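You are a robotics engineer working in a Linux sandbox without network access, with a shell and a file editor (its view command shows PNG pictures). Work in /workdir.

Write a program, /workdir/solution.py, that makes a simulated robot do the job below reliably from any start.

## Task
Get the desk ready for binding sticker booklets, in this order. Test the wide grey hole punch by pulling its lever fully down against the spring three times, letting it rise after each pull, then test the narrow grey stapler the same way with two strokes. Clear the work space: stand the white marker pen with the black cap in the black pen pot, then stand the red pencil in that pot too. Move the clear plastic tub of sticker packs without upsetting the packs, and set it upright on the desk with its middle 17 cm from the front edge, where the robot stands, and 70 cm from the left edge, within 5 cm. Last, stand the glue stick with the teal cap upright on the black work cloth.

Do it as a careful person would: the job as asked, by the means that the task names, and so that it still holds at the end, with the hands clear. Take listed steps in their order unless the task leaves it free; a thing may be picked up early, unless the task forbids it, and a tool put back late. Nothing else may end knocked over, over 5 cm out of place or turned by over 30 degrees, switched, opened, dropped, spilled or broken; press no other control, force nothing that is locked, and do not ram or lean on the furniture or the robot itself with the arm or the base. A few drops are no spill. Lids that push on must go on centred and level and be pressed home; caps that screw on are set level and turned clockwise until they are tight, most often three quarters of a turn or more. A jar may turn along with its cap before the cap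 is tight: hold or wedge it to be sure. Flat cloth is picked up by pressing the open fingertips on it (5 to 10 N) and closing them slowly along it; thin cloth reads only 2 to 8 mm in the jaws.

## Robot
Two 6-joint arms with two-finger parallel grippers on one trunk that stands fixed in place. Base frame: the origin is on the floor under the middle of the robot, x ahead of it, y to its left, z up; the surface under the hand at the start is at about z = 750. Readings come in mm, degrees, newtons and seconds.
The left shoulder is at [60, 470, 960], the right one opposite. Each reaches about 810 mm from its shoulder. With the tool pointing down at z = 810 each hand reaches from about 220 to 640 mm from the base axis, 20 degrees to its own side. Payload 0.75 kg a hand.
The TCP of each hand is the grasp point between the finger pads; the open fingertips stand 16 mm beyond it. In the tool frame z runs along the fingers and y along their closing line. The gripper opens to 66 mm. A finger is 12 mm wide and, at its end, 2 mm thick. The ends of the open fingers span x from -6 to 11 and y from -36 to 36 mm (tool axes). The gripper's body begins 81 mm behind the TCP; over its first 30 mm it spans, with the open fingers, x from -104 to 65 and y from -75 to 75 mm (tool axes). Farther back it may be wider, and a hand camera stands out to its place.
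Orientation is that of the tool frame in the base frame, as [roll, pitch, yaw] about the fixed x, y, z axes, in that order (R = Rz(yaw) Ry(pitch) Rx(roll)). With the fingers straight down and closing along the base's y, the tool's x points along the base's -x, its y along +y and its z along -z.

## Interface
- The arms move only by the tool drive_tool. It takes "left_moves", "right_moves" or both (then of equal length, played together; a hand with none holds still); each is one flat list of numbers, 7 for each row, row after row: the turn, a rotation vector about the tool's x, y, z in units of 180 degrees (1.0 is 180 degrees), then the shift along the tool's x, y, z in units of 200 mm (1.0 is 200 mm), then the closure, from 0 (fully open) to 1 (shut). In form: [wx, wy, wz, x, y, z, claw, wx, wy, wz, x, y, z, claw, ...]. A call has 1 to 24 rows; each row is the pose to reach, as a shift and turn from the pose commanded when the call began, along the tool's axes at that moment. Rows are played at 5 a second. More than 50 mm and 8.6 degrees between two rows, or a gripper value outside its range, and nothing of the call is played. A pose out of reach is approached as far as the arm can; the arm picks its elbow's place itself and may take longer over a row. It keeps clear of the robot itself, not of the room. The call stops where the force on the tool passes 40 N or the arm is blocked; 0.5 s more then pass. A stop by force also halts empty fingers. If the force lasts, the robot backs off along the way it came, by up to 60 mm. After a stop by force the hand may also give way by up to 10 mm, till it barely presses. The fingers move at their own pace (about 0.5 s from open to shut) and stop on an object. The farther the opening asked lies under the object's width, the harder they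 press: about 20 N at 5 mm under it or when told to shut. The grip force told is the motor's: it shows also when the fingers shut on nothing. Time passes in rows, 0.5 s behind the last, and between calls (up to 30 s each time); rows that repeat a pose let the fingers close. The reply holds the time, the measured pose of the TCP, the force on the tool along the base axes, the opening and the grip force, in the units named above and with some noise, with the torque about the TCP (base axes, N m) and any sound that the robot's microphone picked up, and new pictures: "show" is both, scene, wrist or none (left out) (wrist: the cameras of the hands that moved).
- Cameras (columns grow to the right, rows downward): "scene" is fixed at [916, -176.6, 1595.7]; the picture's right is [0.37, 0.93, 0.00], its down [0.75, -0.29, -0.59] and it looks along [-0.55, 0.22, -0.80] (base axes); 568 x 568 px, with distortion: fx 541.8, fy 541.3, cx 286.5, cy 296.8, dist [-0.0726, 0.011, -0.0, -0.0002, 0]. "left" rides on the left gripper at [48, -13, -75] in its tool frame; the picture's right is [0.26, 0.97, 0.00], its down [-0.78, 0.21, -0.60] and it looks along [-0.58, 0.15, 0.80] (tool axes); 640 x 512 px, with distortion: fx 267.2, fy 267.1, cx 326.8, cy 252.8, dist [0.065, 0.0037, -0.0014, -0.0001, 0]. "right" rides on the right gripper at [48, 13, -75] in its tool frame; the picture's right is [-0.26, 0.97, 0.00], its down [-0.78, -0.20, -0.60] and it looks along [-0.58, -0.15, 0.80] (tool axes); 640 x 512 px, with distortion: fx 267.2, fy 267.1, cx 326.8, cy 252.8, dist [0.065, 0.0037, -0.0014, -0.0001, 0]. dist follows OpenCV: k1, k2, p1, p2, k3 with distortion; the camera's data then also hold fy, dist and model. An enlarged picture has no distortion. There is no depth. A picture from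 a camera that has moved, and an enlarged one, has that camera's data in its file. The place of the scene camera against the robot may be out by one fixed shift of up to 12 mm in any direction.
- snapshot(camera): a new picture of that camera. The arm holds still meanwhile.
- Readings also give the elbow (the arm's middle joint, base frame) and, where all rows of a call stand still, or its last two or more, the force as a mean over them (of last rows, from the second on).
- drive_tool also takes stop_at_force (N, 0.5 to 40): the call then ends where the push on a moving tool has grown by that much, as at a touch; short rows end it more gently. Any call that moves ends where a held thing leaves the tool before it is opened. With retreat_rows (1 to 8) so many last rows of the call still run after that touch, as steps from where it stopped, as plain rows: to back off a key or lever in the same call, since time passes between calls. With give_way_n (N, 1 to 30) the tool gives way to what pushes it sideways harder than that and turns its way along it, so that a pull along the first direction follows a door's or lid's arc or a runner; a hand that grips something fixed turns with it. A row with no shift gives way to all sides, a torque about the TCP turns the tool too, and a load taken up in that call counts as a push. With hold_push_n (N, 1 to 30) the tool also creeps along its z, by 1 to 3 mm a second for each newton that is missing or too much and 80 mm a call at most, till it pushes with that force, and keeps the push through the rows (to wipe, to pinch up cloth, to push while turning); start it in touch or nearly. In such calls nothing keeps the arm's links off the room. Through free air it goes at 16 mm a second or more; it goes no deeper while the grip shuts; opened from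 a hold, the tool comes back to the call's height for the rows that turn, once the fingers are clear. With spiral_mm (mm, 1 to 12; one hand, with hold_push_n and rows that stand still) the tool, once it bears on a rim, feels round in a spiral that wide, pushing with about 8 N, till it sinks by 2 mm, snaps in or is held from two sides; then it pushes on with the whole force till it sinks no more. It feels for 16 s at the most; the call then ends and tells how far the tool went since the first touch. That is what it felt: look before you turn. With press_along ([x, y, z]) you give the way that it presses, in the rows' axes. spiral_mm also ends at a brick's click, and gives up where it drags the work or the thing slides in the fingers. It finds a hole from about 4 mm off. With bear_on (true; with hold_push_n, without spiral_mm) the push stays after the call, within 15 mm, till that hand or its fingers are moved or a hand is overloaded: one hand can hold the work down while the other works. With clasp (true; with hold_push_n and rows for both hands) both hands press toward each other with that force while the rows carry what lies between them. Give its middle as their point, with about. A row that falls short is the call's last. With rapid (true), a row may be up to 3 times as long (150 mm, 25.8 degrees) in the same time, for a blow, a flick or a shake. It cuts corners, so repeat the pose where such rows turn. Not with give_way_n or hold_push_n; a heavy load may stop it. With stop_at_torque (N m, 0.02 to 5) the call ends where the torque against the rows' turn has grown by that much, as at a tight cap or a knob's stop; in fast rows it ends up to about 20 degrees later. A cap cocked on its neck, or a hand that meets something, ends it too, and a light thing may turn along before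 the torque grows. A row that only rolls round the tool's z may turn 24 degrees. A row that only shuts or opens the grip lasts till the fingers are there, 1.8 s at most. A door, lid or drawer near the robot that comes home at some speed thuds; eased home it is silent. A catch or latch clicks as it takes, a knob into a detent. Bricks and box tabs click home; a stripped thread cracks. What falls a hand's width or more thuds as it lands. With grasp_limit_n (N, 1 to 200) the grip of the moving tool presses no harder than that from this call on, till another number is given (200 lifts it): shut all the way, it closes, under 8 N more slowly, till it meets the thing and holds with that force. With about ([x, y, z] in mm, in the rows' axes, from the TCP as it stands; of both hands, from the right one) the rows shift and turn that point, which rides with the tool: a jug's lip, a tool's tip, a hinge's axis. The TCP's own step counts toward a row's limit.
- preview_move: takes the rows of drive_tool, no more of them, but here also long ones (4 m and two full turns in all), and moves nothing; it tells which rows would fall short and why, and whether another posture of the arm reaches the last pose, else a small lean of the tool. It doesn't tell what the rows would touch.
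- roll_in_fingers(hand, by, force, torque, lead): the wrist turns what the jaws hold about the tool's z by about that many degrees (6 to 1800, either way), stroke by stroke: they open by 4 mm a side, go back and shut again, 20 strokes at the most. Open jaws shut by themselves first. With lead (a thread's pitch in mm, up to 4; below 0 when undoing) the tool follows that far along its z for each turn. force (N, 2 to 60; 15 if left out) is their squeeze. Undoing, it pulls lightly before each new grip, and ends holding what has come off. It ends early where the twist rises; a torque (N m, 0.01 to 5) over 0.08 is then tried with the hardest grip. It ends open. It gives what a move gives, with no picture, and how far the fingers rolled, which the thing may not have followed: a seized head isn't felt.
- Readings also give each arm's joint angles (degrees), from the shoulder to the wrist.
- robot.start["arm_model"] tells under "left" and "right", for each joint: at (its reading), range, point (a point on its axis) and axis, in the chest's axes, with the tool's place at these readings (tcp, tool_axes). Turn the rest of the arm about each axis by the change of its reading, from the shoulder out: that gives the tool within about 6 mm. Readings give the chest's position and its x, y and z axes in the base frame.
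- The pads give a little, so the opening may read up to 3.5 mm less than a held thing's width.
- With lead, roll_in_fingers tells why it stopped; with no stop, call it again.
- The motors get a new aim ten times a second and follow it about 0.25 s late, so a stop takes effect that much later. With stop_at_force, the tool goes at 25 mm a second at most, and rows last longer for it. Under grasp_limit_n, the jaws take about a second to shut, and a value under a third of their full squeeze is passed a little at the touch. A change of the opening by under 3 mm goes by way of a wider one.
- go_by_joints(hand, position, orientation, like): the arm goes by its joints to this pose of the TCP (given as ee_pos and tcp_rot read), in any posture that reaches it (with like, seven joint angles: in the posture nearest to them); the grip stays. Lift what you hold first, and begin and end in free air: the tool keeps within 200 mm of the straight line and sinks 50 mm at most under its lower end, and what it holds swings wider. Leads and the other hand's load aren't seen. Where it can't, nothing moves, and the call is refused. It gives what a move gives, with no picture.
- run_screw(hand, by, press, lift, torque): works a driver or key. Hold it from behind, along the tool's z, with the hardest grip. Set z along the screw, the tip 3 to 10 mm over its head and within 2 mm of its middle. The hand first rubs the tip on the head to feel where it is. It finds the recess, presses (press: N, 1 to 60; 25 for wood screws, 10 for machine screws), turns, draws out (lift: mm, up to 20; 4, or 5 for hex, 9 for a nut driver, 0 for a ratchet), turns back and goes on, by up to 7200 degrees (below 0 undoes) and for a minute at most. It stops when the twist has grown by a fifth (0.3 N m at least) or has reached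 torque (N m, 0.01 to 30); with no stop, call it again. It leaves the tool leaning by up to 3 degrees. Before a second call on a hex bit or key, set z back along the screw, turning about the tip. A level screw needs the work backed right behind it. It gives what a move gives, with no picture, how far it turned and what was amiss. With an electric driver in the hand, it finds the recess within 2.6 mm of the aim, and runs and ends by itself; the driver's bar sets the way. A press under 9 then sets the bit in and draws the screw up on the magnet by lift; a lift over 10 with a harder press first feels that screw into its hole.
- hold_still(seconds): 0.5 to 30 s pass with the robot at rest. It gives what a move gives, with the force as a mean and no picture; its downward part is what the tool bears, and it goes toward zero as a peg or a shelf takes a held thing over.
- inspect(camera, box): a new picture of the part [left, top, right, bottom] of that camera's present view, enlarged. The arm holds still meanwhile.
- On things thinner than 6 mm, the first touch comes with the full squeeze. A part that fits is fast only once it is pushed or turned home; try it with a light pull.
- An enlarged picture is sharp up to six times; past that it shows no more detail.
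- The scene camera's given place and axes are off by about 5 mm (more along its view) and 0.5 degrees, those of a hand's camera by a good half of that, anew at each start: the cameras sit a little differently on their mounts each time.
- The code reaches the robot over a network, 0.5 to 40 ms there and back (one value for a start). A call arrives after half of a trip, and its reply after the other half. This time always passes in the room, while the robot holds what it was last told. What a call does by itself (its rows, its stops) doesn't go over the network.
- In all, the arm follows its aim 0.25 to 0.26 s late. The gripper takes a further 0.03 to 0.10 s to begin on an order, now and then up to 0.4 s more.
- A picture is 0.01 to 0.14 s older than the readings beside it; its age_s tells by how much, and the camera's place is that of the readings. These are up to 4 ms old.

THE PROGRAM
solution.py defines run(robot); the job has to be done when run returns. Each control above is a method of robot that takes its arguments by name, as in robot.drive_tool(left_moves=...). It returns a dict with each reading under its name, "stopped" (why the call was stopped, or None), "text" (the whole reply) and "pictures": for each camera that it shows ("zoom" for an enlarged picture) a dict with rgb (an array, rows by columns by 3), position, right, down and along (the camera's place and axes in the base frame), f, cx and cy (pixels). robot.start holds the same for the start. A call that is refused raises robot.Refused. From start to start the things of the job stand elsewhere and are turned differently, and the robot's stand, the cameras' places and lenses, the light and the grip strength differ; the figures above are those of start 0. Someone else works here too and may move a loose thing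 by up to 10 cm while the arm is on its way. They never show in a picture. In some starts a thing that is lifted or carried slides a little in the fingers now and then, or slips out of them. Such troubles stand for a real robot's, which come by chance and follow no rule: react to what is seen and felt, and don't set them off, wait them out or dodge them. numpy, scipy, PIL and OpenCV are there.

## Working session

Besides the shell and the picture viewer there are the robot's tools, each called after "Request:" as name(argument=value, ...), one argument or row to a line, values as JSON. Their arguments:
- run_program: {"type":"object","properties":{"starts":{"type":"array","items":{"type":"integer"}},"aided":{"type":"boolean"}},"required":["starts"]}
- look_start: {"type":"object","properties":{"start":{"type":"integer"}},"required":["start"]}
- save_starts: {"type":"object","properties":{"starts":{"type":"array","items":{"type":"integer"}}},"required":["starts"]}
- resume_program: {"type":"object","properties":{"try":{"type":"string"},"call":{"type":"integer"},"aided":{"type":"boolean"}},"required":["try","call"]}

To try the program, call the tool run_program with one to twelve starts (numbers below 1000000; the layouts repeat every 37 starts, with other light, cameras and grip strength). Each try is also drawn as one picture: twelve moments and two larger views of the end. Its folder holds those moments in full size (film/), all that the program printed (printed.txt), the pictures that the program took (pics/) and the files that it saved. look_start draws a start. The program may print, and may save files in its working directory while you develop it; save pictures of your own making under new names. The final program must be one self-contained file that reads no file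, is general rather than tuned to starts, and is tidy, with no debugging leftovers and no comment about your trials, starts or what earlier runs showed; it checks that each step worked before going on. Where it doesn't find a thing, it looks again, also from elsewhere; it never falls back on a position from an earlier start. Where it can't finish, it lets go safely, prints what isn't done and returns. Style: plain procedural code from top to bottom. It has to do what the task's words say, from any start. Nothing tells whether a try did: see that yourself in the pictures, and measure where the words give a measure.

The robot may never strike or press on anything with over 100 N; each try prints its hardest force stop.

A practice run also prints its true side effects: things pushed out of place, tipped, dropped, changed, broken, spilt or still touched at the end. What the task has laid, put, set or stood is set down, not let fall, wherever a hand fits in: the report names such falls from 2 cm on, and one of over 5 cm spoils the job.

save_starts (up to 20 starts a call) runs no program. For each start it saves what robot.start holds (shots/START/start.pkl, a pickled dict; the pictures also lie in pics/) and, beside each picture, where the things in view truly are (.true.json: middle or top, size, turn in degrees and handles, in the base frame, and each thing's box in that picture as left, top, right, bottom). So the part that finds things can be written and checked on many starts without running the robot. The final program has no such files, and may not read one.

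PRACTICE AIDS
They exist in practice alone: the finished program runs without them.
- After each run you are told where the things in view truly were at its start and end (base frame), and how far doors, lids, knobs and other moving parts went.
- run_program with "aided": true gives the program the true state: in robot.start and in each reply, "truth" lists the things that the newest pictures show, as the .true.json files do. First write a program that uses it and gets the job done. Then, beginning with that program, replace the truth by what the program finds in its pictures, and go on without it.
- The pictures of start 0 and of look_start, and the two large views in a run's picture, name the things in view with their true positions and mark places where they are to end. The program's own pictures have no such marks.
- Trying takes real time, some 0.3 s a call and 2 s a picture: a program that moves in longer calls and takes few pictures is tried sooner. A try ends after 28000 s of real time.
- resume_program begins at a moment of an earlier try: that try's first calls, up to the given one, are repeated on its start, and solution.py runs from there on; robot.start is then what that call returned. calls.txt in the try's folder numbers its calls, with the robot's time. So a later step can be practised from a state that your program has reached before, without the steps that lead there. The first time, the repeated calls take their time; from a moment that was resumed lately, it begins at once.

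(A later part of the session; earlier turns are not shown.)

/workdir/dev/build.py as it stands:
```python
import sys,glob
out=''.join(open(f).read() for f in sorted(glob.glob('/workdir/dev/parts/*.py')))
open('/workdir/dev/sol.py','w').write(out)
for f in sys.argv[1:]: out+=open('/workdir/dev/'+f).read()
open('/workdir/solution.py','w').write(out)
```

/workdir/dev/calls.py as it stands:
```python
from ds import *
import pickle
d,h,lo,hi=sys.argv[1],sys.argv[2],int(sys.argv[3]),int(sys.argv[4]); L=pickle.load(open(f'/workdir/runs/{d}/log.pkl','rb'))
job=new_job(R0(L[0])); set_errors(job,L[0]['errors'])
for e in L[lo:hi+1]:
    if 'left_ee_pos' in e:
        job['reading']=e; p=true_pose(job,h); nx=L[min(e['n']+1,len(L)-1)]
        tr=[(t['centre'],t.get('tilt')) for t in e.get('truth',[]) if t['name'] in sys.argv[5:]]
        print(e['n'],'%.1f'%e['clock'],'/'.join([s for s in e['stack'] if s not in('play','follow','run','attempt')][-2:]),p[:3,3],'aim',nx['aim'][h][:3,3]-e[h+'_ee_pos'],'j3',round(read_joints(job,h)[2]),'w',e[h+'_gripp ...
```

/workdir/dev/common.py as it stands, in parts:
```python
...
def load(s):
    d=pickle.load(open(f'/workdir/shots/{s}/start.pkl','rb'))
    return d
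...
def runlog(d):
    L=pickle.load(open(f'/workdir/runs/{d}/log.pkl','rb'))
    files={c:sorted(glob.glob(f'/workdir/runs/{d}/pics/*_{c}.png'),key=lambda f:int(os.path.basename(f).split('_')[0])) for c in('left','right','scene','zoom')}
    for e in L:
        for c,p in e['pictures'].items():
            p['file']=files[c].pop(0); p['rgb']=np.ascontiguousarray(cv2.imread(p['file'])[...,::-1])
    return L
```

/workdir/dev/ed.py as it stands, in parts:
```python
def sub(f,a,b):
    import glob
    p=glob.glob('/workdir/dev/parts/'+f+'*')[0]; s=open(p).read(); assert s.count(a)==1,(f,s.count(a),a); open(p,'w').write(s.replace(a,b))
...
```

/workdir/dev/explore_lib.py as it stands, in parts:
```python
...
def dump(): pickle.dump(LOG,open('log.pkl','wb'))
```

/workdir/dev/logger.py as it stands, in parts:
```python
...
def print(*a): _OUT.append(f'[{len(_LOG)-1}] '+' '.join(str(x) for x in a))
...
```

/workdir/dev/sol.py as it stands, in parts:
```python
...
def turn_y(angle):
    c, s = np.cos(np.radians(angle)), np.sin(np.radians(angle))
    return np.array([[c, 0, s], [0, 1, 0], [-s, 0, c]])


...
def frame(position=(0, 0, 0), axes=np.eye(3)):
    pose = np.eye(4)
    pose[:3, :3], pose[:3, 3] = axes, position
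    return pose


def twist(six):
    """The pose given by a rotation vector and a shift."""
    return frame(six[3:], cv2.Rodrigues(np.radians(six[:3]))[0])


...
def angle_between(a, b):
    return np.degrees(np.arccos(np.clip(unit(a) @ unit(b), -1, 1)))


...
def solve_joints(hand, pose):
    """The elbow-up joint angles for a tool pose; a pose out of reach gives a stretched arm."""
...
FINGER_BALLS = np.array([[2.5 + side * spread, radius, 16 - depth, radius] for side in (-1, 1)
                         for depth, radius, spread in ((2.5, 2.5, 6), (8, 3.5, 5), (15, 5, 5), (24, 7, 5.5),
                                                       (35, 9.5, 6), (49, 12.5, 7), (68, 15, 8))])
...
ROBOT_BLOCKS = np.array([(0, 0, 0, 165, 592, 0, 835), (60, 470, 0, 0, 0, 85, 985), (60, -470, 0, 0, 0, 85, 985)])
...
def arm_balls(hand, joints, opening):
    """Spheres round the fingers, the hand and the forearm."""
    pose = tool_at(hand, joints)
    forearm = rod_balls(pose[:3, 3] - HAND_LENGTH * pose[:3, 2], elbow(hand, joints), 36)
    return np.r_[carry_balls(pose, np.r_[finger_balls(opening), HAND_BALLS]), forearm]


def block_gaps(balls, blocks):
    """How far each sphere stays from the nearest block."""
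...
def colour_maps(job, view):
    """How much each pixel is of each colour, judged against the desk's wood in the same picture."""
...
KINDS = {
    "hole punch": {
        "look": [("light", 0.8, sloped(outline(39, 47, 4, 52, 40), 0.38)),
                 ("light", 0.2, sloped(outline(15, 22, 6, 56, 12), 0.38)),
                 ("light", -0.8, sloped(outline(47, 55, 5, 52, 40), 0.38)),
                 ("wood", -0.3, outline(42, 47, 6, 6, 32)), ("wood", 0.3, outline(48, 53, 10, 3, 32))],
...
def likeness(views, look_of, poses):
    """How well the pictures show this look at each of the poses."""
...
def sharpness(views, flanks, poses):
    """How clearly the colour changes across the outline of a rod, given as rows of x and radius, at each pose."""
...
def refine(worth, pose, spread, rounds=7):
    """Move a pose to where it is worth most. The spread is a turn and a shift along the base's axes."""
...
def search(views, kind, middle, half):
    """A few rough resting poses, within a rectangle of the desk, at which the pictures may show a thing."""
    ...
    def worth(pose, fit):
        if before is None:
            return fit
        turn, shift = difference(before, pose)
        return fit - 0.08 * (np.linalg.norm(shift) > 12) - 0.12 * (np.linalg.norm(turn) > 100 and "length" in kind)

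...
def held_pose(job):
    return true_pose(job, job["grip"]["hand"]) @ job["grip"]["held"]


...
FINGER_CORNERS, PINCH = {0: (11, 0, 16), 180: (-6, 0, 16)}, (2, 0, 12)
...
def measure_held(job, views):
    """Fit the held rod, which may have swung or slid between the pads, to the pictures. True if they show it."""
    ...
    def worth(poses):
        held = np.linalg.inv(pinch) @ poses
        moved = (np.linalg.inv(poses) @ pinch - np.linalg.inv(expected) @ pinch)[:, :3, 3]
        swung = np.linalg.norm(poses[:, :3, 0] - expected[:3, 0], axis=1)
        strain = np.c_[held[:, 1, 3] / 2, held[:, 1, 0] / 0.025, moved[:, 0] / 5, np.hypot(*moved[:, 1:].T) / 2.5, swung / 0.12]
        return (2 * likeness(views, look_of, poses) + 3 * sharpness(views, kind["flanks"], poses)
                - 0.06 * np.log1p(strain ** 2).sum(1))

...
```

```bash
cd /workdir/dev; python3 - <<'E'
import pickle
L=pickle.load(open('/workdir/runs/018_start19/log.pkl','rb'))
for n in (156,157,158,159): print(n,L[n]['stopped'],'|',L[n]['text'][:700].replace('\n',' / '),'\n', L[n]['left_joint angles'])
L=pickle.load(open('/workdir/runs/018_start15/log.pkl','rb'))
for n in (110,111,131,132,151,152,241,242): print(n,L[n]['stopped'],'|',L[n]['text'][:260].replace('\n',' / '),'\n')
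E
python3 calls.py 018_start15 left 108 172 "marker pen" | cut -c1-220; python3 calls.py 018_start15 left 239 245 "pencil" | cut -c1-220
```

```text
156 None | clock: 330.2 / left_ee_pos: [263.1, 432.3, 766.8] / left_tcp_rot: [178.3, -34.6, -75.9] / left_ft_force: [-4.4, -0.8, 7.4] / left_mean force: [-4.82, -0.25, 7.66] / left_wrist_torque: [-0.22, 0.02, -0.14] / left_gripper_width: 6.7 / left_grasp_force: 21.2 / left_joint angles: [-22.1, 17.8, 0.0, 153.1, 67.0, 37.3, 17.2] / left_elbow: [198.9, 525.0, 1227.3] / right_ee_pos: [280.7, -615.8, 1049.9] / right_tcp_rot: [175.0, -0.2, 147.5] / right_ft_force: [5.4, -4.1, -0.3] / right_mean force: [5.25, -3.51, 0.43] / right_wrist_torque: [-0.06, -0.09, -0.03] / right_gripper_width: 65.4 / right_grasp_force: 0.1 / right_joint angles: [-37.2, -17.5, 0.0, 110.4, 4.9, 87.7, -5.0] / right_elbow: [34.1, -451.7, 1263.7] / left joints allow a tur 
 [-22.1, 17.8, 0.0, 153.1, 67.0, 37.3, 17.2]
157 None | clock: 331.0 / left_ee_pos: [263.2, 432.3, 766.7] / left_tcp_rot: [178.3, -34.6, -75.9] / left_ft_force: [-3.6, -0.1, 6.3] / left_wrist_torque: [-0.21, 0.01, -0.07] / left_gripper_width: 6.7 / left_grasp_force: 20.6 / left_joint angles: [-22.1, 17.8, 0.0, 153.1, 67.0, 37.3, 17.2] / left_elbow: [199.6, 526.3, 1226.9] / left hand out of reach, approached as far as the arm can: row 1 (row 1: the arm would meet the robot's body; short by 4.0 mm and 0.0 degrees) / right_ee_pos: [280.7, -615.8, 1049.9] / right_tcp_rot: [175.0, -0.2, 147.5] / right_ft_force: [5.8, -3.4, 0.7] / right_wrist_torque: [-0.04, -0.14, -0.03] / right_gripper_width: 65.4 / right_grasp_force: 0.0 / right_joint angles: [-37.2, -17.5, 0.0, 110.4, 4.9, 87.7,  
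 [-22.1, 17.8, 0.0, 153.1, 67.0, 37.3, 17.2]
158 None | clock: 331.8 / left_ee_pos: [263.3, 432.4, 766.7] / left_tcp_rot: [178.3, -34.6, -75.9] / left_ft_force: [-3.4, -0.1, 6.1] / left_wrist_torque: [-0.19, 0.0, -0.12] / left_gripper_width: 6.7 / left_grasp_force: 20.9 / left_joint angles: [-22.1, 17.8, 0.0, 153.1, 67.0, 37.3, 17.2] / left_elbow: [199.6, 526.3, 1226.9] / left hand out of reach, approached as far as the arm can: row 1 (row 1: the arm would meet the robot's body; short by 7.0 mm and 1.0 degrees) / right_ee_pos: [280.6, -615.8, 1049.9] / right_tcp_rot: [175.0, -0.2, 147.5] / right_ft_force: [5.7, -2.4, -0.5] / right_wrist_torque: [-0.04, -0.17, -0.04] / right_gripper_width: 65.4 / right_grasp_force: 0.0 / right_joint angles: [-37.2, -17.5, 0.0, 110.4, 4.9, 87.7,  
 [-22.1, 17.8, 0.0, 153.1, 67.0, 37.3, 17.2]
159 None | clock: 333.5 / left_ee_pos: [262.2, 433.1, 786.8] / left_tcp_rot: [177.3, -34.5, -75.5] / left_ft_force: [4.6, 0.0, -11.8] / left_wrist_torque: [0.36, -0.11, 0.18] / left_gripper_width: 6.7 / left_grasp_force: 20.9 / left_joint angles: [-22.3, 12.1, 0.0, 153.1, 59.3, 40.2, 26.6] / left_elbow: [170.7, 515.1, 1241.9] / right_ee_pos: [280.5, -615.8, 1050.0] / right_tcp_rot: [175.0, -0.2, 147.5] / right_ft_force: [4.5, -2.4, 0.6] / right_wrist_torque: [-0.06, -0.15, 0.0] / right_gripper_width: 65.4 / right_grasp_force: 0.1 / right_joint angles: [-37.2, -17.6, 0.0, 110.4, 4.9, 87.7, -5.0] / right_elbow: [34.1, -451.7, 1263.7] / left joints allow a turn about the tool's z of: [200.0, -10.0] / chest position: [-0.2, 0.0, 960.0] / chest 
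 [-22.3, 12.1, 0.0, 153.1, 59.3, 40.2, 26.6]
110 None | clock: 242.8 / left_ee_pos: [412.9, 174.7, 767.2] / left_tcp_rot: [-177.4, 54.6, 101.7] / left_ft_force: [-7.2, 2.6, 6.6] / left_mean force: [-8.13, 2.43, 7.48] / left_wrist_torque: [0.44, -0.06, 0.04] / left_gripper_width: 19.2 / left_grasp_force: 33.1 / left_joint angles: [ 

111 stopped in row 7 (left hand): the held thing left the tool; the commanded pose is now the measured one | clock: 245.1 / left_ee_pos: [411.5, 175.7, 803.4] / left_tcp_rot: [-176.1, 54.3, 103.0] / left_ft_force: [-2.8, 1.8, 1.3] / left_wrist_torque: [-0.07, 0.04, 0.02] / left_gripper_width: 0.0 / left_grasp_force: 25.9 / left_joint angles: [22.1, 32.1, 0.0, 119.1, 96.4, 44.8, -1 

131 None | clock: 277.8 / left_ee_pos: [402.2, 174.8, 766.9] / left_tcp_rot: [-177.7, 54.0, 100.3] / left_ft_force: [-8.4, 2.6, 7.3] / left_mean force: [-8.85, 3.38, 7.45] / left_wrist_torque: [0.32, -0.09, 0.2] / left_gripper_width: 16.5 / left_grasp_force: 32.4 / left_joint angles: [2 

132 None | clock: 279.8 / left_ee_pos: [404.4, 175.0, 804.4] / left_tcp_rot: [-177.8, 53.8, 100.6] / left_ft_force: [10.2, -2.9, -10.0] / left_wrist_torque: [-0.4, 0.07, -0.1] / left_gripper_width: 0.0 / left_grasp_force: 26.0 / left_joint angles: [22.8, 31.1, 0.0, 120.3, 96.6, 44.3,  

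151 None | clock: 313.0 / left_ee_pos: [406.2, 176.0, 767.9] / left_tcp_rot: [-177.7, 54.3, 100.7] / left_ft_force: [-2.9, 1.9, 5.3] / left_mean force: [-3.76, 2.12, 5.79] / left_wrist_torque: [0.17, 0.0, -0.07] / left_gripper_width: 16.6 / left_grasp_force: 32.6 / left_joint angles: [2 

152 None | clock: 314.9 / left_ee_pos: [404.7, 176.6, 806.3] / left_tcp_rot: [-177.8, 54.2, 100.4] / left_ft_force: [10.4, -3.2, -10.5] / left_wrist_torque: [-0.37, 0.1, -0.11] / left_gripper_width: 16.6 / left_grasp_force: 33.2 / left_joint angles: [22.4, 31.0, 0.0, 120.4, 96.2, 44.8 

241 None | clock: 494.9 / left_ee_pos: [392.7, 315.9, 767.3] / left_tcp_rot: [-175.9, 44.1, 12.7] / left_ft_force: [-5.9, 3.3, 9.5] / left_mean force: [-6.24, 3.23, 8.94] / left_wrist_torque: [0.02, 0.11, 0.02] / left_gripper_width: 6.7 / left_grasp_force: 32.8 / left_joint angles: [16. 

242 None | clock: 496.9 / left_ee_pos: [390.2, 315.6, 802.0] / left_tcp_rot: [-175.1, 44.7, 13.6] / left_ft_force: [13.9, -3.7, -9.2] / left_wrist_torque: [0.01, -0.45, 0.01] / left_gripper_width: 0.0 / left_grasp_force: 26.0 / left_joint angles: [16.3, 45.1, 0.0, 83.2, 16.1, 94.0, -1 

109 241.4 take/move [422.1 177.4 770.2] aim [-0.5  0.3 -4.6] j3 118 w 37.8 F [-9.0, 3.0, 8.8]  ([430.0, 113.0, 759.0], 0)
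110 242.8 take/set_fingers [422.1 176.7 770. ] aim [-0.5  1.  -4.5] j3 118 w 19.2 F [-7.2, 2.6, 6.6]  ([431.0, 112.0, 759.0], 1)
111 245.1 lift/move [420.4 177.4 806.7] aim [0. 0. 0.] j3 119 w 0.0 F [-2.8, 1.8, 1.3] stopped in row 7 (left hand): the held thing left the tool; the commanded p ([417.0, 112.0, 760.0], 90)
112 246.4 release/set_fingers [420.5 177.3 806.8] aim [-0.1  0.1 -0.1] j3 119 w 38.1 F [-2.8, 1.3, 1.3]  ([417.0, 112.0, 760.0], 90)
113 248.6 release/move [419.2 178.1 851.3] aim [ 4.6 -1.6 12. ] j3 120 w 38.1 F [-1.5, 0.9, -9.3]  ([417.0, 112.0, 760.0], 90)
114 252.0 park/travel [392.8 478.1 985.6] aim [2.  1.7 8.7] j3 114 w 38.1 F [0.6, -0.9, -8.3]  ([417.0, 112.0, 760.0], 90) ([619.0, 312.0, 821.0], 90)
115 255.2 park/travel [ 277.9  623.7 1046.9] aim [1.1 1.6 8.3] j3 111 w 38.1 F [0.1, 0.1, -8.6]  ([417.0, 112.0, 760.0], 90)
118 258.4 open_fingers/set_fingers [ 277.8  624.4 1048.2] aim [1.2 0.9 7. ] j3 111 w 66.2 F [2.6, 1.2, -5.3]  ([417.0, 112.0, 760.0], 90)
119 262.0 approach/travel [415.2 412.  965.4] aim [ 0.4 -2.2 -6.7] j3 115 w 66.2 F [1.4, 1.5, 5.9]  ([417.0, 112.0, 760.0], 90) ([619.0, 312.0, 821.0], 90)
120 265.3 approach/travel [407.7 173.  824.8] aim [-4.9  0.7 -7.3] j3 121 w 66.2 F [3.9, 0.6, 4.9]  ([417.0, 112.0, 760.0], 90)
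123 267.6 take/set_fingers [406.7 173.3 823.8] aim [-3.9  0.4 -6.3] j3 121 w 38.0 F [0.9, 1.0, 3.5]  ([417.0, 112.0, 760.0], 90)
124 269.2 take/move [409.3 173.8 793.9] aim [ 0.9 -0.  -3. ] j3 120 w 38.0 F [-8.8, 2.2, 7.2]  ([417.0, 112.0, 760.0], 90)
125 270.5 move/settle [407.  177.  791.8] aim [-2.7  1.8 -5.2] j3 121 w 38.0 F [3.1, -2.2, 3.5]  ([417.0, 112.0, 760.0], 90)
126 271.9 move/settle [406.7 175.4 791.5] aim [ 5.8 -2.   7.3] j3 121 w 38.0 F [-4.8, 1.1, -5.9]  ([417.0, 112.0, 760.0], 90)
127 273.2 move/settle [410.5 176.2 793. ] aim [ 5.9 -1.2  8.5] j3 120 w 38.0 F [-3.9, 1.5, -6.9]  ([417.0, 112.0, 760.0], 90)
130 276.5 take/move [410.9 177.6 770. ] aim [-0.3 -1.  -3.9] j3 120 w 38.0 F [-6.5, 2.4, 7.0]  ([417.0, 112.0, 760.0], 90)
131 277.8 take/set_fingers [411.4 176.6 769.7] aim [-0.8 -0.1 -3.5] j3 119 w 16.5 F [-8.4, 2.6, 7.3]  ([418.0, 111.0, 760.0], 89)
132 279.8 lift/move [413.3 176.6 807.6] aim [0.4 0.2 8.5] j3 120 w 0.0 F [10.2, -2.9, -10.0]  ([421.0, 114.0, 760.0], 90)
133 281.9 release/set_fingers [413.4 176.6 807.7] aim [0.3 0.2 8.4] j3 120 w 37.9 F [-2.4, 0.4, 0.2]  ([421.0, 114.0, 760.0], 90)
134 284.3 release/move [413.8 176.8 858.7] aim [ 3.9 -1.5 11.1] j3 121 w 37.9 F [-1.7, 0.6, -7.9]  ([421.0, 114.0, 760.0], 90)
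135 287.7 park/travel [399.2 458.8 986.6] aim [2.4 2.  8. ] j3 115 w 37.9 F [1.5, -0.6, -8.1]  ([421.0, 114.0, 760.0], 90) ([619.0, 312.0, 821.0], 90)
136 291.1 park/travel [ 278.   624.7 1050.1] aim [0.7 0.4 8.6] j3 111 w 37.9 F [1.3, 1.0, -8.3]  ([421.0, 114.0, 760.0], 90)
138 293.2 open_fingers/set_fingers [ 277.8  625.  1051.5] aim [0.9 0.1 7.2] j3 111 w 65.9 F [3.8, 2.1, -4.0]  ([421.0, 114.0, 760.0], 90)
139 296.7 approach/travel [409.6 428.  969.6] aim [ 1.7 -2.2 -4.2] j3 115 w 65.9 F [2.5, 1.7, 5.9]  ([421.0, 114.0, 760.0], 90) ([619.0, 312.0, 821.0], 90)
140 300.1 approach/travel [407.6 171.3 824.9] aim [-3.3  1.2 -7. ] j3 121 w 65.9 F [3.7, 1.1, 5.4]  ([421.0, 114.0, 760.0], 90)
143 302.5 take/set_fingers [406.8 171.9 823.7] aim [-2.5  0.6 -5.9] j3 121 w 38.1 F [-0.5, 1.3, 4.8]  ([421.0, 114.0, 760.0], 90)
144 304.0 take/move [415.  175.4 794.2] aim [ 0.8  0.6 -3.1] j3 119 w 38.1 F [-9.3, 2.1, 7.1]  ([421.0, 114.0, 760.0], 90)
145 305.4 move/settle [415.9 176.9 793.4] aim [1.1 2.  5.8] j3 119 w 38.1 F [8.8, -3.9, -8.4]  ([421.0, 114.0, 760.0], 90)
146 306.7 move/settle [413.6 180.  792. ] aim [ 0.4 -0.2  7.8] j3 120 w 38.1 F [9.1, -4.9, -9.6]  ([421.0, 114.0, 760.0], 90)
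147 308.0 move/settle [412.5 178.  793.6] aim [ 4.5 -2.3 10.1] j3 120 w 38.1 F [2.5, 0.4, -9.4]  ([421.0, 114.0, 760.0], 90)
150 311.7 take/move [414.8 178.  770.5] aim [-0.7 -0.6 -4.2] j3 119 w 38.1 F [-6.1, 2.7, 6.8]  ([421.0, 114.0, 760.0], 90)
151 313.0 take/set_fingers [415.4 177.9 770.7] aim [-1.3 -0.5 -4.4] j3 119 w 16.6 F [-2.9, 1.9, 5.3]  ([422.0, 114.0, 760.0], 89)
152 314.9 lift/move [413.6 178.2 809.6] aim [ 2.  -0.2  8.3] j3 120 w 16.6 F [10.4, -3.2, -10.5]  ([420.0, 114.0, 799.0], 89)
153 318.9 watch_pot/travel [413.2 178.6 809.8] aim [ 2.4 -0.6  8.1] j3 121 w 16.6 F [7.6, -3.2, -9.1]  ([420.0, 114.0, 800.0], 89)
154 322.9 watch_pot/travel [412.9 178.7 810.3] aim [ 2.7 -0.7  7.6] j3 121 w 16.6 F [5.2, -3.5, -8.1]  ([420.0, 115.0, 800.0], 89)
156 328.1 carry/travel [497.5 179.7 957.3] aim [ 4.  -1.3 16.5] j3 95 w 16.6 F [-0.1, -1.0, -7.5]  ([528.0, 127.0, 936.0], 38) ([619.0, 312.0, 821.0], 90)
157 332.3 carry/travel [ 576.7  271.5 1090.8] aim [-2.1  0.3 15.6] j3 60 w 16.6 F [-2.0, -0.9, -7.6]  ([598.0, 261.0, 1029.0], 68) ([619.0, 312.0, 821.0], 90)
158 336.4 carry/travel [ 615.6  343.7 1073. ] aim [-3.3 -2.3 15.7] j3 63 w 16.6 F [24.4, -1.6, 7.1]  ([620.0, 340.0, 1006.0], 89) ([619.0, 312.0, 821.0], 90)
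161 342.3 carry/travel [ 600.4  275.2 1108.2] aim [-2.9 -4.2  5.5] j3 47 w 16.5 F [18.0, -2.7, 9.4]  ([620.0, 266.0, 1043.0], 71) ([619.0, 312.0, 821.0], 90)
162 346.8 carry/travel [513.8 168.3 951.2] aim [-0.7 -2.6 13.9] j3 90 w 16.5 F [18.8, -4.3, -4.5]  ([544.0, 112.0, 931.0], 39)
163 351.2 carry/travel [413.4 176.3 796.1] aim [ 0.6 -0.5 -3.6] j3 120 w 16.5 F [-9.0, 4.1, 7.4]  ([422.0, 110.0, 786.0], 90)
164 352.5 travel/settle [416.6 176.6 797.1] aim [-0.3  1.2 -5. ] j3 120 w 16.5 F [-3.0, -0.4, 5.6]  ([426.0, 110.0, 787.0], 91)
165 353.8 travel/settle [415.7 178.  794.8] aim [-2.   2.5 -6. ] j3 120 w 16.5 F [2.7, -1.1, 4.3]  ([425.0, 112.0, 784.0], 90)
166 355.6 touch_down/move [414.1 178.8 787.6] aim [ 1.5 -0.1 -2.4] j3 120 w 16.5 F [-9.3, 3.7, 6.6]  ([423.0, 112.0, 777.0], 90)
167 357.1 touch_down/move [413.6 178.5 782.4] aim [ 1.8  0.3 -3.2] j3 119 w 16.5 F [-7.5, 2.0, 7.8]  ([422.0, 112.0, 772.0], 90)
168 358.9 touch_down/move [413.9 178.7 776.3] aim [ 0.9 -0.5 -3.5] j3 119 w 16.5 F [-7.2, 3.8, 6.9]  ([423.0, 112.0, 766.0], 90)
169 360.4 touch_down/move [414.4 178.7 771.2] aim [ 0.1 -0.9 -4. ] j3 119 w 16.5 F [-6.3, 4.1, 7.3]  ([423.0, 112.0, 760.0], 90)
170 361.7 set_down/move [414.3 178.5 770.4] aim [-0.8  0.2 -5.8] j3 119 w 16.5 F [-7.5, 3.8, 9.4]  ([423.0, 112.0, 760.0], 90)
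171 363.5 set_down/set_fingers [414.4 178.5 770.4] aim [-0.9  0.2 -5.8] j3 119 w 22.3 F [-0.8, 0.4, 0.5]  ([423.0, 112.0, 760.0], 90)
172 364.8 release/set_fingers [414.4 178.4 770.4] aim [-0.9  0.3 -5.8] j3 119 w 37.3 F [-1.1, 0.7, 0.6]  ([423.0, 112.0, 760.0], 90)
240 493.6 take/move [396.1 311.7 769.6] aim [ 0.   0.4 -5.4] j3 82 w 27.8 F [-8.1, 2.9, 9.1]  ([325.0, 303.0, 754.0], 0) ([602.0, 350.0, 839.0], 96) ([648.0, 306.0, 839.0], 83)
241 494.9 take/set_fingers [396.2 312.7 769.4] aim [-0.1 -0.6 -5.2] j3 82 w 6.7 F [-5.9, 3.3, 9.5]  ([325.0, 303.0, 754.0], 0) ([602.0, 350.0, 839.0], 96) ([648.0, 306.0, 839.0], 83)
242 496.9 lift/move [393.6 312.4 804.2] aim [ 1.7 -0.  10. ] j3 83 w 0.0 F [13.9, -3.7, -9.2]  ([325.0, 303.0, 754.0], 0) ([602.0, 350.0, 839.0], 96) ([648.0, 306.0, 839.0], 83)
243 498.6 release/set_fingers [393.6 312.2 805.5] aim [1.7 0.2 8.7] j3 83 w 28.0 F [15.0, -2.7, -8.4]  ([325.0, 303.0, 754.0], 0) ([602.0, 350.0, 839.0], 96) ([648.0, 306.0, 839.0], 83)
244 500.9 release/move [395.  312.6 855.9] aim [ 3.6 -1.3 11.6] j3 82 w 28.0 F [-2.0, 0.4, -9.0]  ([325.0, 303.0, 754.0], 0) ([602.0, 350.0, 839.0], 96) ([648.0, 306.0, 839.0], 83)
245 506.4 park/travel [394.1 496.9 970.9] aim [-0.9  1.2  6.6] j3 97 w 28.0 F [15.5, 2.6, 2.2]  ([325.0, 303.0, 754.0], 0) ([602.0, 350.0, 839.0], 96) ([648.0, 306.0, 839.0], 83)
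```

```bash
cd /workdir/dev; cat pics.py; sed -n 158,162p ../runs/018_start15/calls.txt; python3 pics.py 018_start15 0.8 2 159 160 199 200
```

```text
from common import *
import sys
d=sys.argv[1]; L=runlog(d); sc=float(sys.argv[2]); cols=int(sys.argv[3]); want=[]
for a in sys.argv[4:]:
    lo,_,hi=a.partition('-'); want+=range(int(lo),int(hi or lo)+1)
ims=[]
for e in L:
    if e['n'] in want:
        for c,p in e['pictures'].items():
            im=cv2.resize(p['rgb'],None,fx=sc,fy=sc,interpolation=cv2.INTER_AREA); cv2.putText(im,str(e['n']),(3,14),0,.5,(255,255,0),1); ims.append(im)
save('a.png',sheet(ims,cols))
158 336.4 s drive_tool
159 336.5 s inspect
160 336.6 s inspect
161 342.3 s drive_tool
162 346.8 s drive_tool
```

View /workdir/viz/a.png

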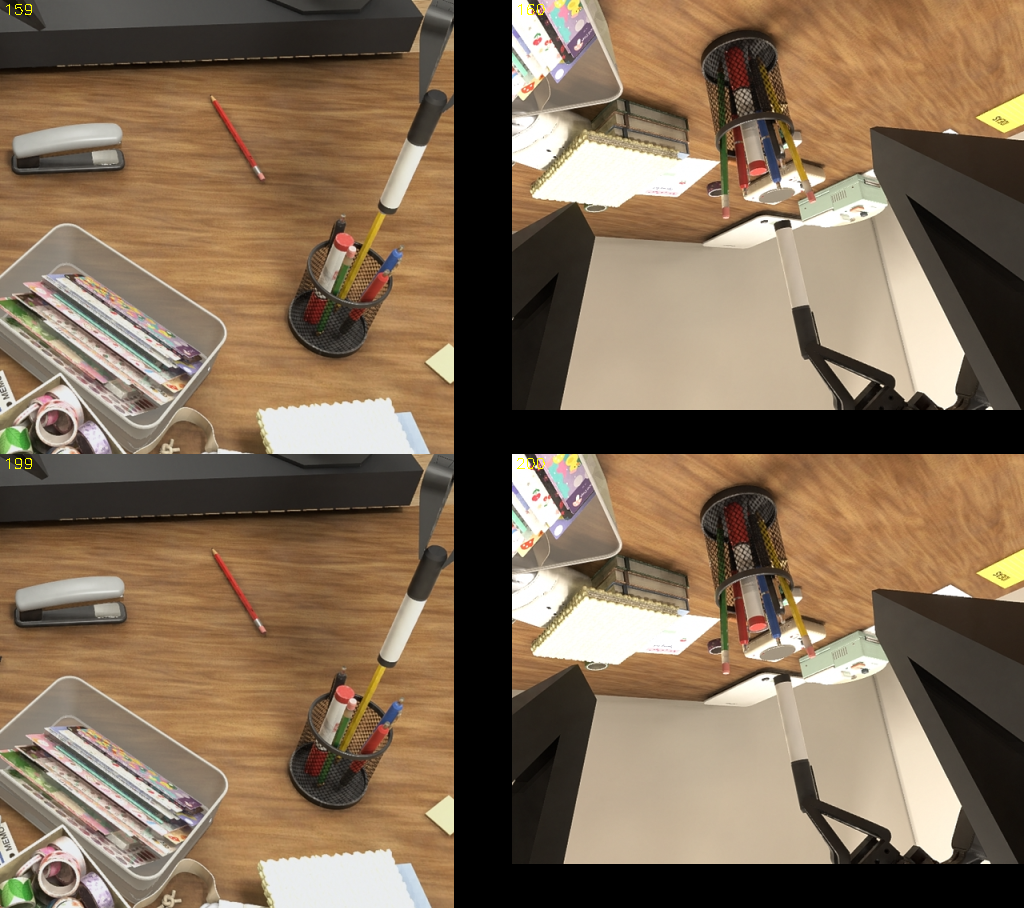

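```bash
cd /workdir/dev; cat rp.py; cat ds.py; cat common.py; cat t22.py | head -60; cat ed.py; cat mkres.py
```

```text
from ds import *
def replay(d):
    L=runlog(d); job=new_job(R0(L[0])); set_errors(job,L[0]['errors']); V={}
    for e in L:
        if 'left_ee_pos' in e: job['reading']=e; last=e
        e['reading']=last
    return L,job
def view_at(L,job,n):
    e=L[n]; job['reading']=e['reading']; (c,p),=e['pictures'].items()
    return make_view(job,e['kw']['camera'],p)
def true_of(L,n,name): return [t for t in L[n].get('truth',[]) if t['name']==name]
from common import *
import time,sys,os
exec(open('/workdir/dev/sol.py').read())
np.set_printoptions(precision=1,suppress=True,linewidth=200)
TRUE=TRACE=lambda *a:None
STARTS=[1,2,5,6,11,18,28,31,32,33]
class R0:
    def __init__(s,e): s.start=e
def all_views(d,errors=None):
    L=runlog(d); job=new_job(R0(L[0]))
    set_errors(job,L[0]['errors'] if errors is None else errors)
    V=[];T={}
    for e in L:
        if 'left_ee_pos' in e: job['reading']=e
        for t in e.get('truth',[]):
            k=t['name']+('' if t.get('tilt',0)<20 else ' up%d'%round(t['foot_top_z'][1]))+(' m' if t['name']=='pen pot' and 'centre' in t else '')
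            T.setdefault(k,t)
        for c,p in e['pictures'].items():
            v=make_view(job,c if c!='zoom' else e['kw']['camera'],p); v['zoom']=c=='zoom'; v['n']=e['n']; V.append(v)
    return job,V,T,L
def errs(job): return np.concatenate([job['scene_error']]+[job[h][k] for h in SIDE for k in('offsets','mount_error','base_error')])
def dataset(s,fresh=False):
    f=f'/workdir/dev/cal_{s}.npy'; d=f'006_start{s}'
    have=os.path.exists(f) and not fresh
    job,V,T,L=all_views(d,np.load(f) if have else np.zeros(36))
    V=[v for v in V if v['n']>0]
    scene=V[0]; views=[v for v in V if v['camera']!='scene']; zooms=[v for v in V if v['zoom']]
    if not have:
        t=time.time(); ok=calibrate(job,scene,views); np.save(f,errs(job)); print(s,ok,'%.0fs'%(time.time()-t),errs(job)[:6],errs(job)[6:21],errs(job)[21:])
        return dataset(s)
    return job,scene,views,zooms,T
if __name__=='__main__':
    for s in map(int,sys.argv[1:]): dataset(s,True)
import pickle, json, numpy as np, cv2
def load(s):
    d=pickle.load(open(f'/workdir/shots/{s}/start.pkl','rb'))
    return d
def truth(s):
    out=[]
    seen=set()
    for c in ['scene','left','right']:
        try: t=json.load(open(f'/workdir/shots/{s}/pics/000_{c}.true.json'))['things']
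        except Exception: continue
        for x in t:
            key=(x['name'],tuple(x.get('centre',x.get('top'))))
            if key not in seen:
                seen.add(key); out.append(x)
    return out
def save(name,rgb): cv2.imwrite('/workdir/viz/'+name,np.ascontiguousarray(rgb[...,::-1]))
def sheet(ims,cols):
    h=max(i.shape[0] for i in ims); w=max(i.shape[1] for i in ims)
    rows=(len(ims)+cols-1)//cols
    o=np.zeros((rows*h,cols*w,3),np.uint8)
    for k,i in enumerate(ims):
        o[k//cols*h:k//cols*h+i.shape[0],k%cols*w:k%cols*w+i.shape[1]]=i
    return o
import glob,os
def runlog(d):
    L=pickle.load(open(f'/workdir/runs/{d}/log.pkl','rb'))
    files={c:sorted(glob.glob(f'/workdir/runs/{d}/pics/*_{c}.png'),key=lambda f:int(os.path.basename(f).split('_')[0])) for c in('left','right','scene','zoom')}
    for e in L:
        for c,p in e['pictures'].items():
            p['file']=files[c].pop(0); p['rgb']=np.ascontiguousarray(cv2.imread(p['file'])[...,::-1])
    return L
from t21 import *
pulls.__globals__['TRACE']=lambda *a:print('  ',*a)
job=setup(12,np.r_[22,55,0]); print(sim(job)); 
for w,h,p in pinches(job,4): print(round(w),h,solve_joints(h,p).round())
def sub(f,a,b):
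    import glob
    p=glob.glob('/workdir/dev/parts/'+f+'*')[0]; s=open(p).read(); assert s.count(a)==1,(f,s.count(a),a); open(p,'w').write(s.replace(a,b))
def swap(f,a,b,new):
    import glob
    p=glob.glob('/workdir/dev/parts/'+f+'*')[0]; s=open(p).read(); i=s.index(a); j=s.index(b,i) if b else len(s); open(p,'w').write(s[:i]+new+s[j:])
from t6 import *
import pickle,sys
d,call,step=sys.argv[1],int(sys.argv[2]),int(sys.argv[3]); L=pickle.load(open(f'/workdir/runs/{d}/log.pkl','rb'))
s=int(d.split('start')[1])%37; job=layout(s); T={}
for e in L[:call+1]:
    for t in e.get('truth',[]):
        if t['name'] in('sticker tub','glue stick') or t['name']=='pen pot' and 'top' in t: T[t['name']]=t
th={n:t['pose'] for n,t in job['things'].items() if step<=3 or n!='marker' and (step<=4 or n!='pencil')}
if 'sticker tub' in T: th['tub']=frame((*T['sticker tub']['centre'][:2],750),turn_z(T['sticker tub']['yaw']))
if 'pen pot' in T: th['pen pot']=frame((*T['pen pot']['top'][:2],750))
nx=[e for e in L[call+1:] if 'aim' in e][0]
open('res.py','w').write(f'''

def survey(job):
    set_errors(job,np.array({L[0]['errors'].tolist()})); job['tub_goal']=np.array({list(map(float,job['goal']))+[750.]}); job['keep_out']={[tuple(map(float,b)) for b in job['keep_out']]}
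    for n,p in { {n:p.tolist() for n,p in th.items()} }.items(): note(job,n,np.array(p))
    for h,p in { {h:p.tolist() for h,p in nx['aim'].items()} }.items(): job[h]['aim']=np.array(p)
    if {step}>3: job['potted']['marker']=1
_nj=new_job
def new_job(robot):
    job=_nj(robot); survey(job); return job
STEPS[:]=STEPS[{step}:]
''')
```

```bash
cd /workdir/dev; cp sol.py sol018.py; cat > replay.py <<'E'
"""replay.py: feed a logged run to the program; hooks can dump state"""
from common import *
import copy,sys,time
class Done(Exception): pass
class Fake:
    class Refused(Exception): pass
    def __init__(s,L,last=None): s.L=L; s.n=0; s.start=L[0]; s.last=last or len(L)-1
    def __getattr__(s,name):
        if name.startswith('_'): raise AttributeError(name)
        def f(**kw):
            s.n+=1
            if s.n>s.last: raise Done()
            e=s.L[s.n]; assert e['call']==name,(s.n,name,e['call'])
            return e
        return f
def play_log(d,src,hook,last=None):
    L=runlog(d); G={}; exec(open(src).read(),G); G['TRUE']=G['TRACE']=lambda *a:None
    r=Fake(L,last); hook(G,r)
    try: G['run'](r)
    except Done: pass
    return G,L
def light(job): return copy.deepcopy({k:v for k,v in job.items() if k not in('robot','last_view','reading')})|{'reading':{k:v for k,v in job['reading'].items() if k!='pictures'}}
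E
cat > t28.py <<'E'
from replay import *
for d in sys.argv[1:]:
    cases=[]
    def hook(G,r):
        mh=G['measure_held']
        def f(job,views):
            c={'d':d,'n':r.n,'job':light(job),'views':[{k:v for k,v in w.items() if k!='colours'} for w in views],'truth':[t for e in r.L[r.n-1:r.n+1] for t in e.get('truth',[])]}
            c['seen']=mh(job,views); c['after']=job['grip']['held'].copy(); cases.append(c); return c['seen']
        G['measure_held']=f
    t=time.time(); play_log(d,'sol018.py',hook); print(d,len(cases),[int(c['seen']) for c in cases],round(time.time()-t)); pickle.dump(cases,open(f'held_{d}.pkl','wb'))
E
(python3 t28.py 018_start15 018_start11 018_start16 018_start17 > o1 2>&1 &) ; python3 t28.py 018_start18 018_start19 018_start20 018_start21 >o2 2>&1; sleep 20; cat o1 o2
```

```text
Trouble: the marker is not in the fingers.
Trouble: the marker is not in the fingers.
Trouble: the held rod is not to be seen.
Trouble: the pencil is not in the fingers.
All done.
018_start15 9 [0, 1, 1, 1, 1, 1, 1, 1, 1] 90
Traceback (most recent call last):
  File "/workdir/dev/t28.py", line 10, in <module>
    t=time.time(); play_log(d,'sol018.py',hook); print(d,len(cases),[int(c['seen']) for c in cases],round(time.time()-t)); pickle.dump(cases,open(f'held_{d}.pkl','wb'))
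                   ~~~~~~~~^^^^^^^^^^^^^^^^^^^^
  File "/workdir/dev/replay.py", line 19, in play_log
    try: G['run'](r)
         ~~~~~~~~^^^
  File "<string>", line 1855, in run
  File "<string>", line 1844, in attempt
  File "<string>", line 1509, in stand_in_pot
  File "<string>", line 1488, in insert
  File "<string>", line 1462, in lower_into_pot
  File "<string>", line 1297, in pot_views
  File "<string>", line 457, in zoom
  File "/workdir/dev/replay.py", line 13, in f
    e=s.L[s.n]; assert e['call']==name,(s.n,name,e['call'])
                       ^^^^^^^^^^^^^^^
AssertionError: (140, 'inspect', 'drive_tool')
All done.
018_start18 8 [1, 1, 1, 1, 1, 1, 1, 1] 80
Trouble: the hand was stopped with the pencil.
Trouble: the left arm was stopped on its way.
Traceback (most recent call last):
  File "/workdir/dev/t28.py", line 10, in <module>
    t=time.time(); play_log(d,'sol018.py',hook); print(d,len(cases),[int(c['seen']) for c in cases],round(time.time()-t)); pickle.dump(cases,open(f'held_{d}.pkl','wb'))
                   ~~~~~~~~^^^^^^^^^^^^^^^^^^^^
  File "/workdir/dev/replay.py", line 19, in play_log
    try: G['run'](r)
         ~~~~~~~~^^^
  File "<string>", line 1855, in run
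  File "<string>", line 1844, in attempt
  File "<string>", line 1509, in stand_in_pot
  File "<string>", line 1488, in insert
  File "<string>", line 1460, in lower_into_pot
  File "<string>", line 341, in move
  File "<string>", line 328, in settle
  File "<string>", line 308, in follow
  File "<string>", line 270, in play
  File "/workdir/dev/replay.py", line 13, in f
    e=s.L[s.n]; assert e['call']==name,(s.n,name,e['call'])
                       ^^^^^^^^^^^^^^^
AssertionError: (192, 'drive_tool', 'inspect')
```

```bash
cd /workdir/dev; sed -i 's/except Done: pass/except (Done,AssertionError): pass/' replay.py; (python3 t28.py 018_start11 018_start16 018_start17 > o1 2>&1 &) ; cat > t29.py <<'E'
from ds import *
import pickle,copy
C=pickle.load(open('held_018_start15.pkl','rb'))
for c in C[:2]:
    job=c['job']; views=c['views']
    for v in views: v['colours']=colour_maps(job,v)
    kind=KINDS['marker']; exp=held_pose(job)
    tr=[t for t in c['truth'] if t['name']=='marker pen' and t['centre'][2]>900][0]
    print(c['n'],'expected',exp[:3,3],exp[:3,0],'true',tr['centre'])
    lk=kind['held_look']
    r,w=refine(lambda p:2*likeness(views,lk,p)+3*sharpness(views,kind['flanks'],p),exp,(1,1,0,2,2,2),9)
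    print(' from expected',r[:3,3],r[:3,0]*57,w,likeness(views,lk,r[None]),sharpness(views,kind['flanks'],r[None])*10, 'at expected',likeness(views,lk,exp[None])*10,sharpness(views,kind['flanks'],exp[None])*10)
E
python3 t29.py
```

```text
160 expected [ 623.8  335.6 1009.1] [-0. -0. -1.] true [620.0, 340.0, 1006.0]
 from expected [ 623.9  338.8 1004.2] [  0.7   0.2 -57. ] 3.1355393 [0.5] [6.8] at expected [4.8] [1.7]
200 expected [ 624.4  335.5 1008.4] [-0. -0. -1.] true [621.0, 340.0, 1005.0]
 from expected [ 624.3  338.7 1004.1] [  0.6  -0.3 -57. ] 3.1851144 [0.6] [6.9] at expected [4.8] [2.1]
```

```bash
cd /workdir/dev; python3 - <<'E'
from ed import sub,swap
sub('70','''    rod, _ = refine(worth, guesses[worth(guesses).argmax()], (1, 1, 0, 2, 2, 2), 9)
''','''    starts = expected, guesses[worth(guesses).argmax()], guesses[likeness(views, look_of, guesses).argmax()]
    rod, _ = max((refine(worth, start, (1, 1, 0, 2, 2, 2), 9) for start in starts), key=lambda found: found[1])
''')
E
python3 build.py logger.py; cat > t30.py <<'E'
from ds import *
import pickle,copy,glob
old={}; exec(open('sol018.py').read(),old); old['TRACE']=lambda *a:None
rng=np.random.default_rng(int(sys.argv[1])); res={'old':[],'new':[]}
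for f in sorted(glob.glob('held_018*.pkl')):
  C=pickle.load(open(f,'rb'))
  for k,c in enumerate(C):
    job=c['job']; views=c['views']
    if held_pose(job)[2,3]<985: continue
    for v in views: v['colours']=colour_maps(job,v)
    h0=job['grip']['held'].copy(); measure_held(job,views); ref=job['grip']['held'].copy()
    for t in range(4):
        sw=rng.uniform(-30,30)*(t>0); sl=rng.uniform(-15,15)*(t>1)
        h=frame(PINCH)@frame(axes=turn_y(sw))@frame(-np.array(PINCH))@h0@frame((sl,0,0))
        for nm,fn in(('old',old['measure_held']),('new',measure_held)):
            job['grip']['held']=h.copy(); ok=fn(job,views); got=job['grip']['held']
            e=np.linalg.norm(got[:3,3]-ref[:3,3])+angle_between(got[:3,0],ref[:3,0]); res[nm].append((ok,e))
            if not ok or e>4: print(nm,c['d'],c['n'],job['grip']['name'],round(sw),round(sl),ok,round(e,1))
for nm,r in res.items(): r=np.array(r,float); print(nm,len(r),'unseen',(r[:,0]==0).sum(),'bad',((r[:,0]==1)&(r[:,1]>4)).sum())
E
sleep 200; cat o1; python3 t30.py 1
```

```text
018_start11 1 [1] 44
018_start16 4 [1, 1, 1, 1] 46
018_start17 5 [1, 1, 1, 1, 1] 46
old 018_start11 137 marker 20 -3 True 4.2
old 018_start15 160 marker 0 0 False 4.9
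old 018_start15 160 marker 15 0 False 32.0
new 018_start15 160 marker 15 0 True 4.5
old 018_start15 160 marker -10 9 False 22.3
old 018_start15 160 marker -12 -1 False 22.4
old 018_start15 200 marker -18 0 False 34.0
old 44 unseen 5 bad 1
new 44 unseen 0 bad 1
```

```bash
cd /workdir/dev; python3 - <<'E'
import pickle,glob,re
for d in sorted(glob.glob('/workdir/runs/01[4-8]_*')):
    try: L=pickle.load(open(d+'/log.pkl','rb'))
    except Exception: continue
    for e in L:
        m=re.search(r'(\w+) hand out of reach[^\n]*',e.get('text',''))
        if m: h=m.group(1); print(d[14:],e['n'],[s for s in e['stack'] if s not in('play','follow','run','attempt')][-2:],e[h+'_ee_pos'],e[h+'_tcp_rot'],m.group(0)[55:200])
E
sed -n 150,175p parts/20_clearance.py; grep -n "def layout" -A32 t6.py
```

```text
014_start26 166 ['take', 'move'] [270.1, 14.3, 786.8] [179.3, 26.0, 162.9] n: row 5 (row 5: the arm would meet the robot's body; short by 4.0 mm and 0.0 degrees)
017_start26 218 ['take', 'move'] [271.4, 17.0, 783.0] [179.4, 25.9, 163.5] n: row 2 (row 2: the arm would meet the robot's body; short by 4.0 mm and 0.0 degrees)
018_start19 157 ['lift', 'move'] [263.2, 432.3, 766.7] [178.3, -34.6, -75.9] n: row 1 (row 1: the arm would meet the robot's body; short by 4.0 mm and 0.0 degrees)
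018_start19 158 ['carry', 'travel'] [263.3, 432.4, 766.7] [178.3, -34.6, -75.9] n: row 1 (row 1: the arm would meet the robot's body; short by 7.0 mm and 1.0 degrees)
018_start19 163 ['touch_down', 'move'] [262.5, 433.5, 776.3] [178.0, -34.7, -76.1] n: row 1 (row 1: the arm would meet the robot's body; short by 5.0 mm and 1.0 degrees)
018_start19 164 ['set_down', 'move'] [261.9, 433.3, 775.5] [177.8, -34.7, -75.9] n: row 3 (row 3: the arm would meet the robot's body; short by 5.0 mm and 0.0 degrees)
2:def layout(s):
3-    T={}
4-    for t in truth(s):
5-        if t.get('tilt',0)<20 and not(t['name']=='pen pot' and 'centre' in t): T.setdefault(t['name'],t)
6-    if 'pencil' not in T: T['pencil']={'centre':(247,360,754),'yaw':-66}
7-    if 'hole punch' not in T: T['hole punch']={'centre':np.add(T['hole punch lever']['centre'],[10,0,0]),'yaw':-90}
8-    if 'stapler' not in T: T['stapler']={'centre':T['stapler arm']['centre'],'yaw':-90}
9-    if 'sticker tub' not in T: T['sticker tub']={'centre':np.add(T['desk front strip']['top'],[364,27,0]),'yaw':-135}
10-    if 'pen pot' not in T: T['pen pot']={'top':{28:(546,254,754),33:(543,388,754),15:(580,350,754)}[s]}
11-    job=new_job(R0(load(s)))
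12-    for n in NAMES:
13-        c,y=tpose(T,n); k=KINDS[n]; p=shifted(frame(k['rests'][0][:3,3],turn_z(y or 0)@k['rests'][0][:3,:3]),[c[0],c[1],0]); put(job,n,p)
14-    d=T['desk front strip']['top']; job['goal']=np.array([d[0]-125+170,d[1]+200])
15-    b=where(job,'tub')@frame((0,185 if where(job,'tub')[0,1]>0 else -185,0)); job['keep_out']=[(*b[:2,3],heading(b[:2,0]),220,100,0,860)]
16-    return job
17-def put(job,n,p):
18-    f=KINDS[n]['footprint'] if p[2,0]<.5 else (0,0,13,97)
19-    job['things'][n]={'pose':p,'block':(*p[:2,3],heading(p[:2,0]),*f[:3],750+f[3])}
20-def options(job,name,hand='left'):
21-    k=KINDS[name]; rod=job['things'][name]['pose']; pot=job['things']['pen pot']['pose'][:3,3]; out=[]
22-    for end in(1,-1):
23-        inset=14 if name=='marker' else (18 if end==1 else 26)
24-        for lean,roll in((50,0),(45,0),(40,0),(35,0),(30,0),(20,0),(35,180),(30,180),(20,180)):
25-            R=pointing(heading(-end*rod[:2,0]),lean,roll); g=place(rod,[end*(k['length']/2-inset),0,0]); g[2]=751
26-            pose=frame(g-R@[6 if roll==0 else -6,0,16],R); q=reach_joints(hand,pose)
27-            if q is None or reach_joints(hand,shifted(pose,45*UP)) is None: continue
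28-            b=arm_balls(hand,q,2*k['radius']+16); gap=min(block_gaps(b,blocks_but(job,name)).min(),(b[14:,2]-b[14:,3]).min()-750)
29-            n=0
30-            for az in range(-180,180,10):
31-                R2=pointing(az,90-lean,180-roll); p2=frame(pot+[0,0,k['length']],R2)
32-                if all(reach_joints(hand,shifted(p2,h*UP)) is not None for h in(0,90,180)): n+=1
33-            out.append((end,lean,roll,round(gap),n))
34-    return out
```

```bash
cd /workdir/dev; cat > t31.py <<'E'
from ds import *
import pickle,glob,re
rows=[]
for d in sorted(glob.glob('/workdir/runs/01[1-8]_*')):
    try: L=pickle.load(open(d+'/log.pkl','rb'))
    except Exception: continue
    if 'errors' not in L[0]: continue
    for e in L:
        if e['call']!='drive_tool' or 'aim' not in e: continue
        h='left' if 'left_moves' in e['kw'] else 'right'; R=np.reshape(e['kw'][h+'_moves'],(-1,7))
        m=re.search(r'row (\d+): the arm would meet',e['text']); k=int(m.group(1)) if m else len(R)
        best=(999,)
        for r in (R[k-1:k] if m else R):
            p=e['aim'][h]@twist(np.r_[r[:3]*180,r[3:6]*200]); b=arm_balls(h,solve_joints(h,p),e[h+'_gripper_width'])
            for i,B in enumerate(ROBOT_BLOCKS):
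                g=block_gaps(b,[B]); best=min(best,(g.min(),i,int(g.argmin())-2*len(FINGER_BALLS),tuple(b[g.argmin()].round())))
        rows.append((best[0],d[14:],e['n'],bool(m),best[1:]))
rows.sort()
for r in rows[:25]+[r for r in rows[25:] if r[3]]: print(round(r[0],1),*r[1:4],r[4][:2],np.array(r[4][2]))
E
python3 t31.py
```

```text
-0.9 011_start26 180 True (0, 11) [179.  31. 839.  15.]
1.2 011_start26 183 False (0, 11) [180.  30. 840.  15.]
2.0 011_start5 171 False (0, 9) [186. 221. 841.  20.]
2.3 011_start5 174 False (0, 9) [187. 216. 836.  20.]
2.4 011_start5 172 False (0, 9) [187. 215. 828.  20.]
2.4 011_start5 173 False (0, 9) [187. 215. 828.  20.]
3.2 011_start26 182 True (0, 11) [183.  29. 805.  15.]
3.5 011_start26 181 True (0, 11) [183.  28. 816.  15.]
4.0 011_start26 193 False (0, 11) [184.  34. 834.  15.]
4.9 018_start19 164 True (0, 4) [188. 484. 845.  20.]
5.0 017_start26 218 True (0, 11) [185.  29. 829.  15.]
5.4 011_start26 232 False (0, 11) [184.  34. 842.  15.]
5.6 014_start26 166 True (0, 11) [186.  29. 832.  15.]
5.7 011_start26 219 False (0, 11) [186.  33. 824.  15.]
5.8 011_start26 206 False (0, 11) [186.  33. 836.  15.]
6.0 017_start26 215 False (0, 11) [186.  27. 835.  15.]
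6.1 017_start26 214 False (0, 11) [186.  27. 835.  15.]
6.6 018_start19 165 False (0, 4) [188. 484. 849.  20.]
6.6 018_start19 166 False (0, 4) [188. 484. 849.  20.]
7.3 011_start26 245 False (0, 11) [186.  35. 842.  15.]
7.6 018_start19 163 True (0, 4) [188. 484. 851.  20.]
8.3 011_start6 224 False (0, 5) [193. 135. 841.  20.]
8.5 011_start6 223 False (0, 5) [194. 134. 831.  20.]
8.5 011_start6 222 False (0, 5) [194. 134. 831.  20.]
8.9 018_start19 157 True (0, 4) [193. 485. 842.  20.]
9.1 018_start19 158 True (0, 4) [193. 485. 842.  20.]
```

```bash
cd /workdir/dev; cat t16.py; head -1 t6.py; sed -n 35,60p t6.py
```

```text
from t6 import *
import sys
M=float(sys.argv[1])

for s in range(37):
    job=layout(s); job["berth"]=M; o='%2d'%s
    B=where(job,'pen pot')[:3,3]+195*UP; hand=min(SIDE,key=lambda side:np.linalg.norm(shoulder(side)-B))
    for n in('hole punch','stapler'):
        try: plan_press(job,n)
        except RuntimeError: o+=' PRESSFAIL'
    for n in('marker','pencil'):
        g=best_end_grip(job,n,hand,where(job,n),B)
        if g and g[0]>=KINDS[n]['good_grip']: o+=' | %s %3.0f lean %2.0f'%(n[0],g[0],angle_between(g[1][:3,2],-UP))
        else:
            r=plan_relay(job,n,hand,B); o+=' | %s relay(%s) %s'%(n[0],g and round(g[0]),r and r[0])
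        del job['things'][n]
    print(o,flush=True)
from t2 import *
if __name__=='__main__':
  for s in range(37):
    job=layout(s)
    for n in('marker','pencil'):
        o=[x for x in options(job,n) if x[3]>3 and x[4]>0]; best={}
        for x in o: best.setdefault((x[0],x[2]),x)
        print('%2d %s'%(s,n[0]),' '.join('e%+d %d/%d g%d n%d;'%x for x in best.values()),end=' ' if n=='marker' else '\n')
```

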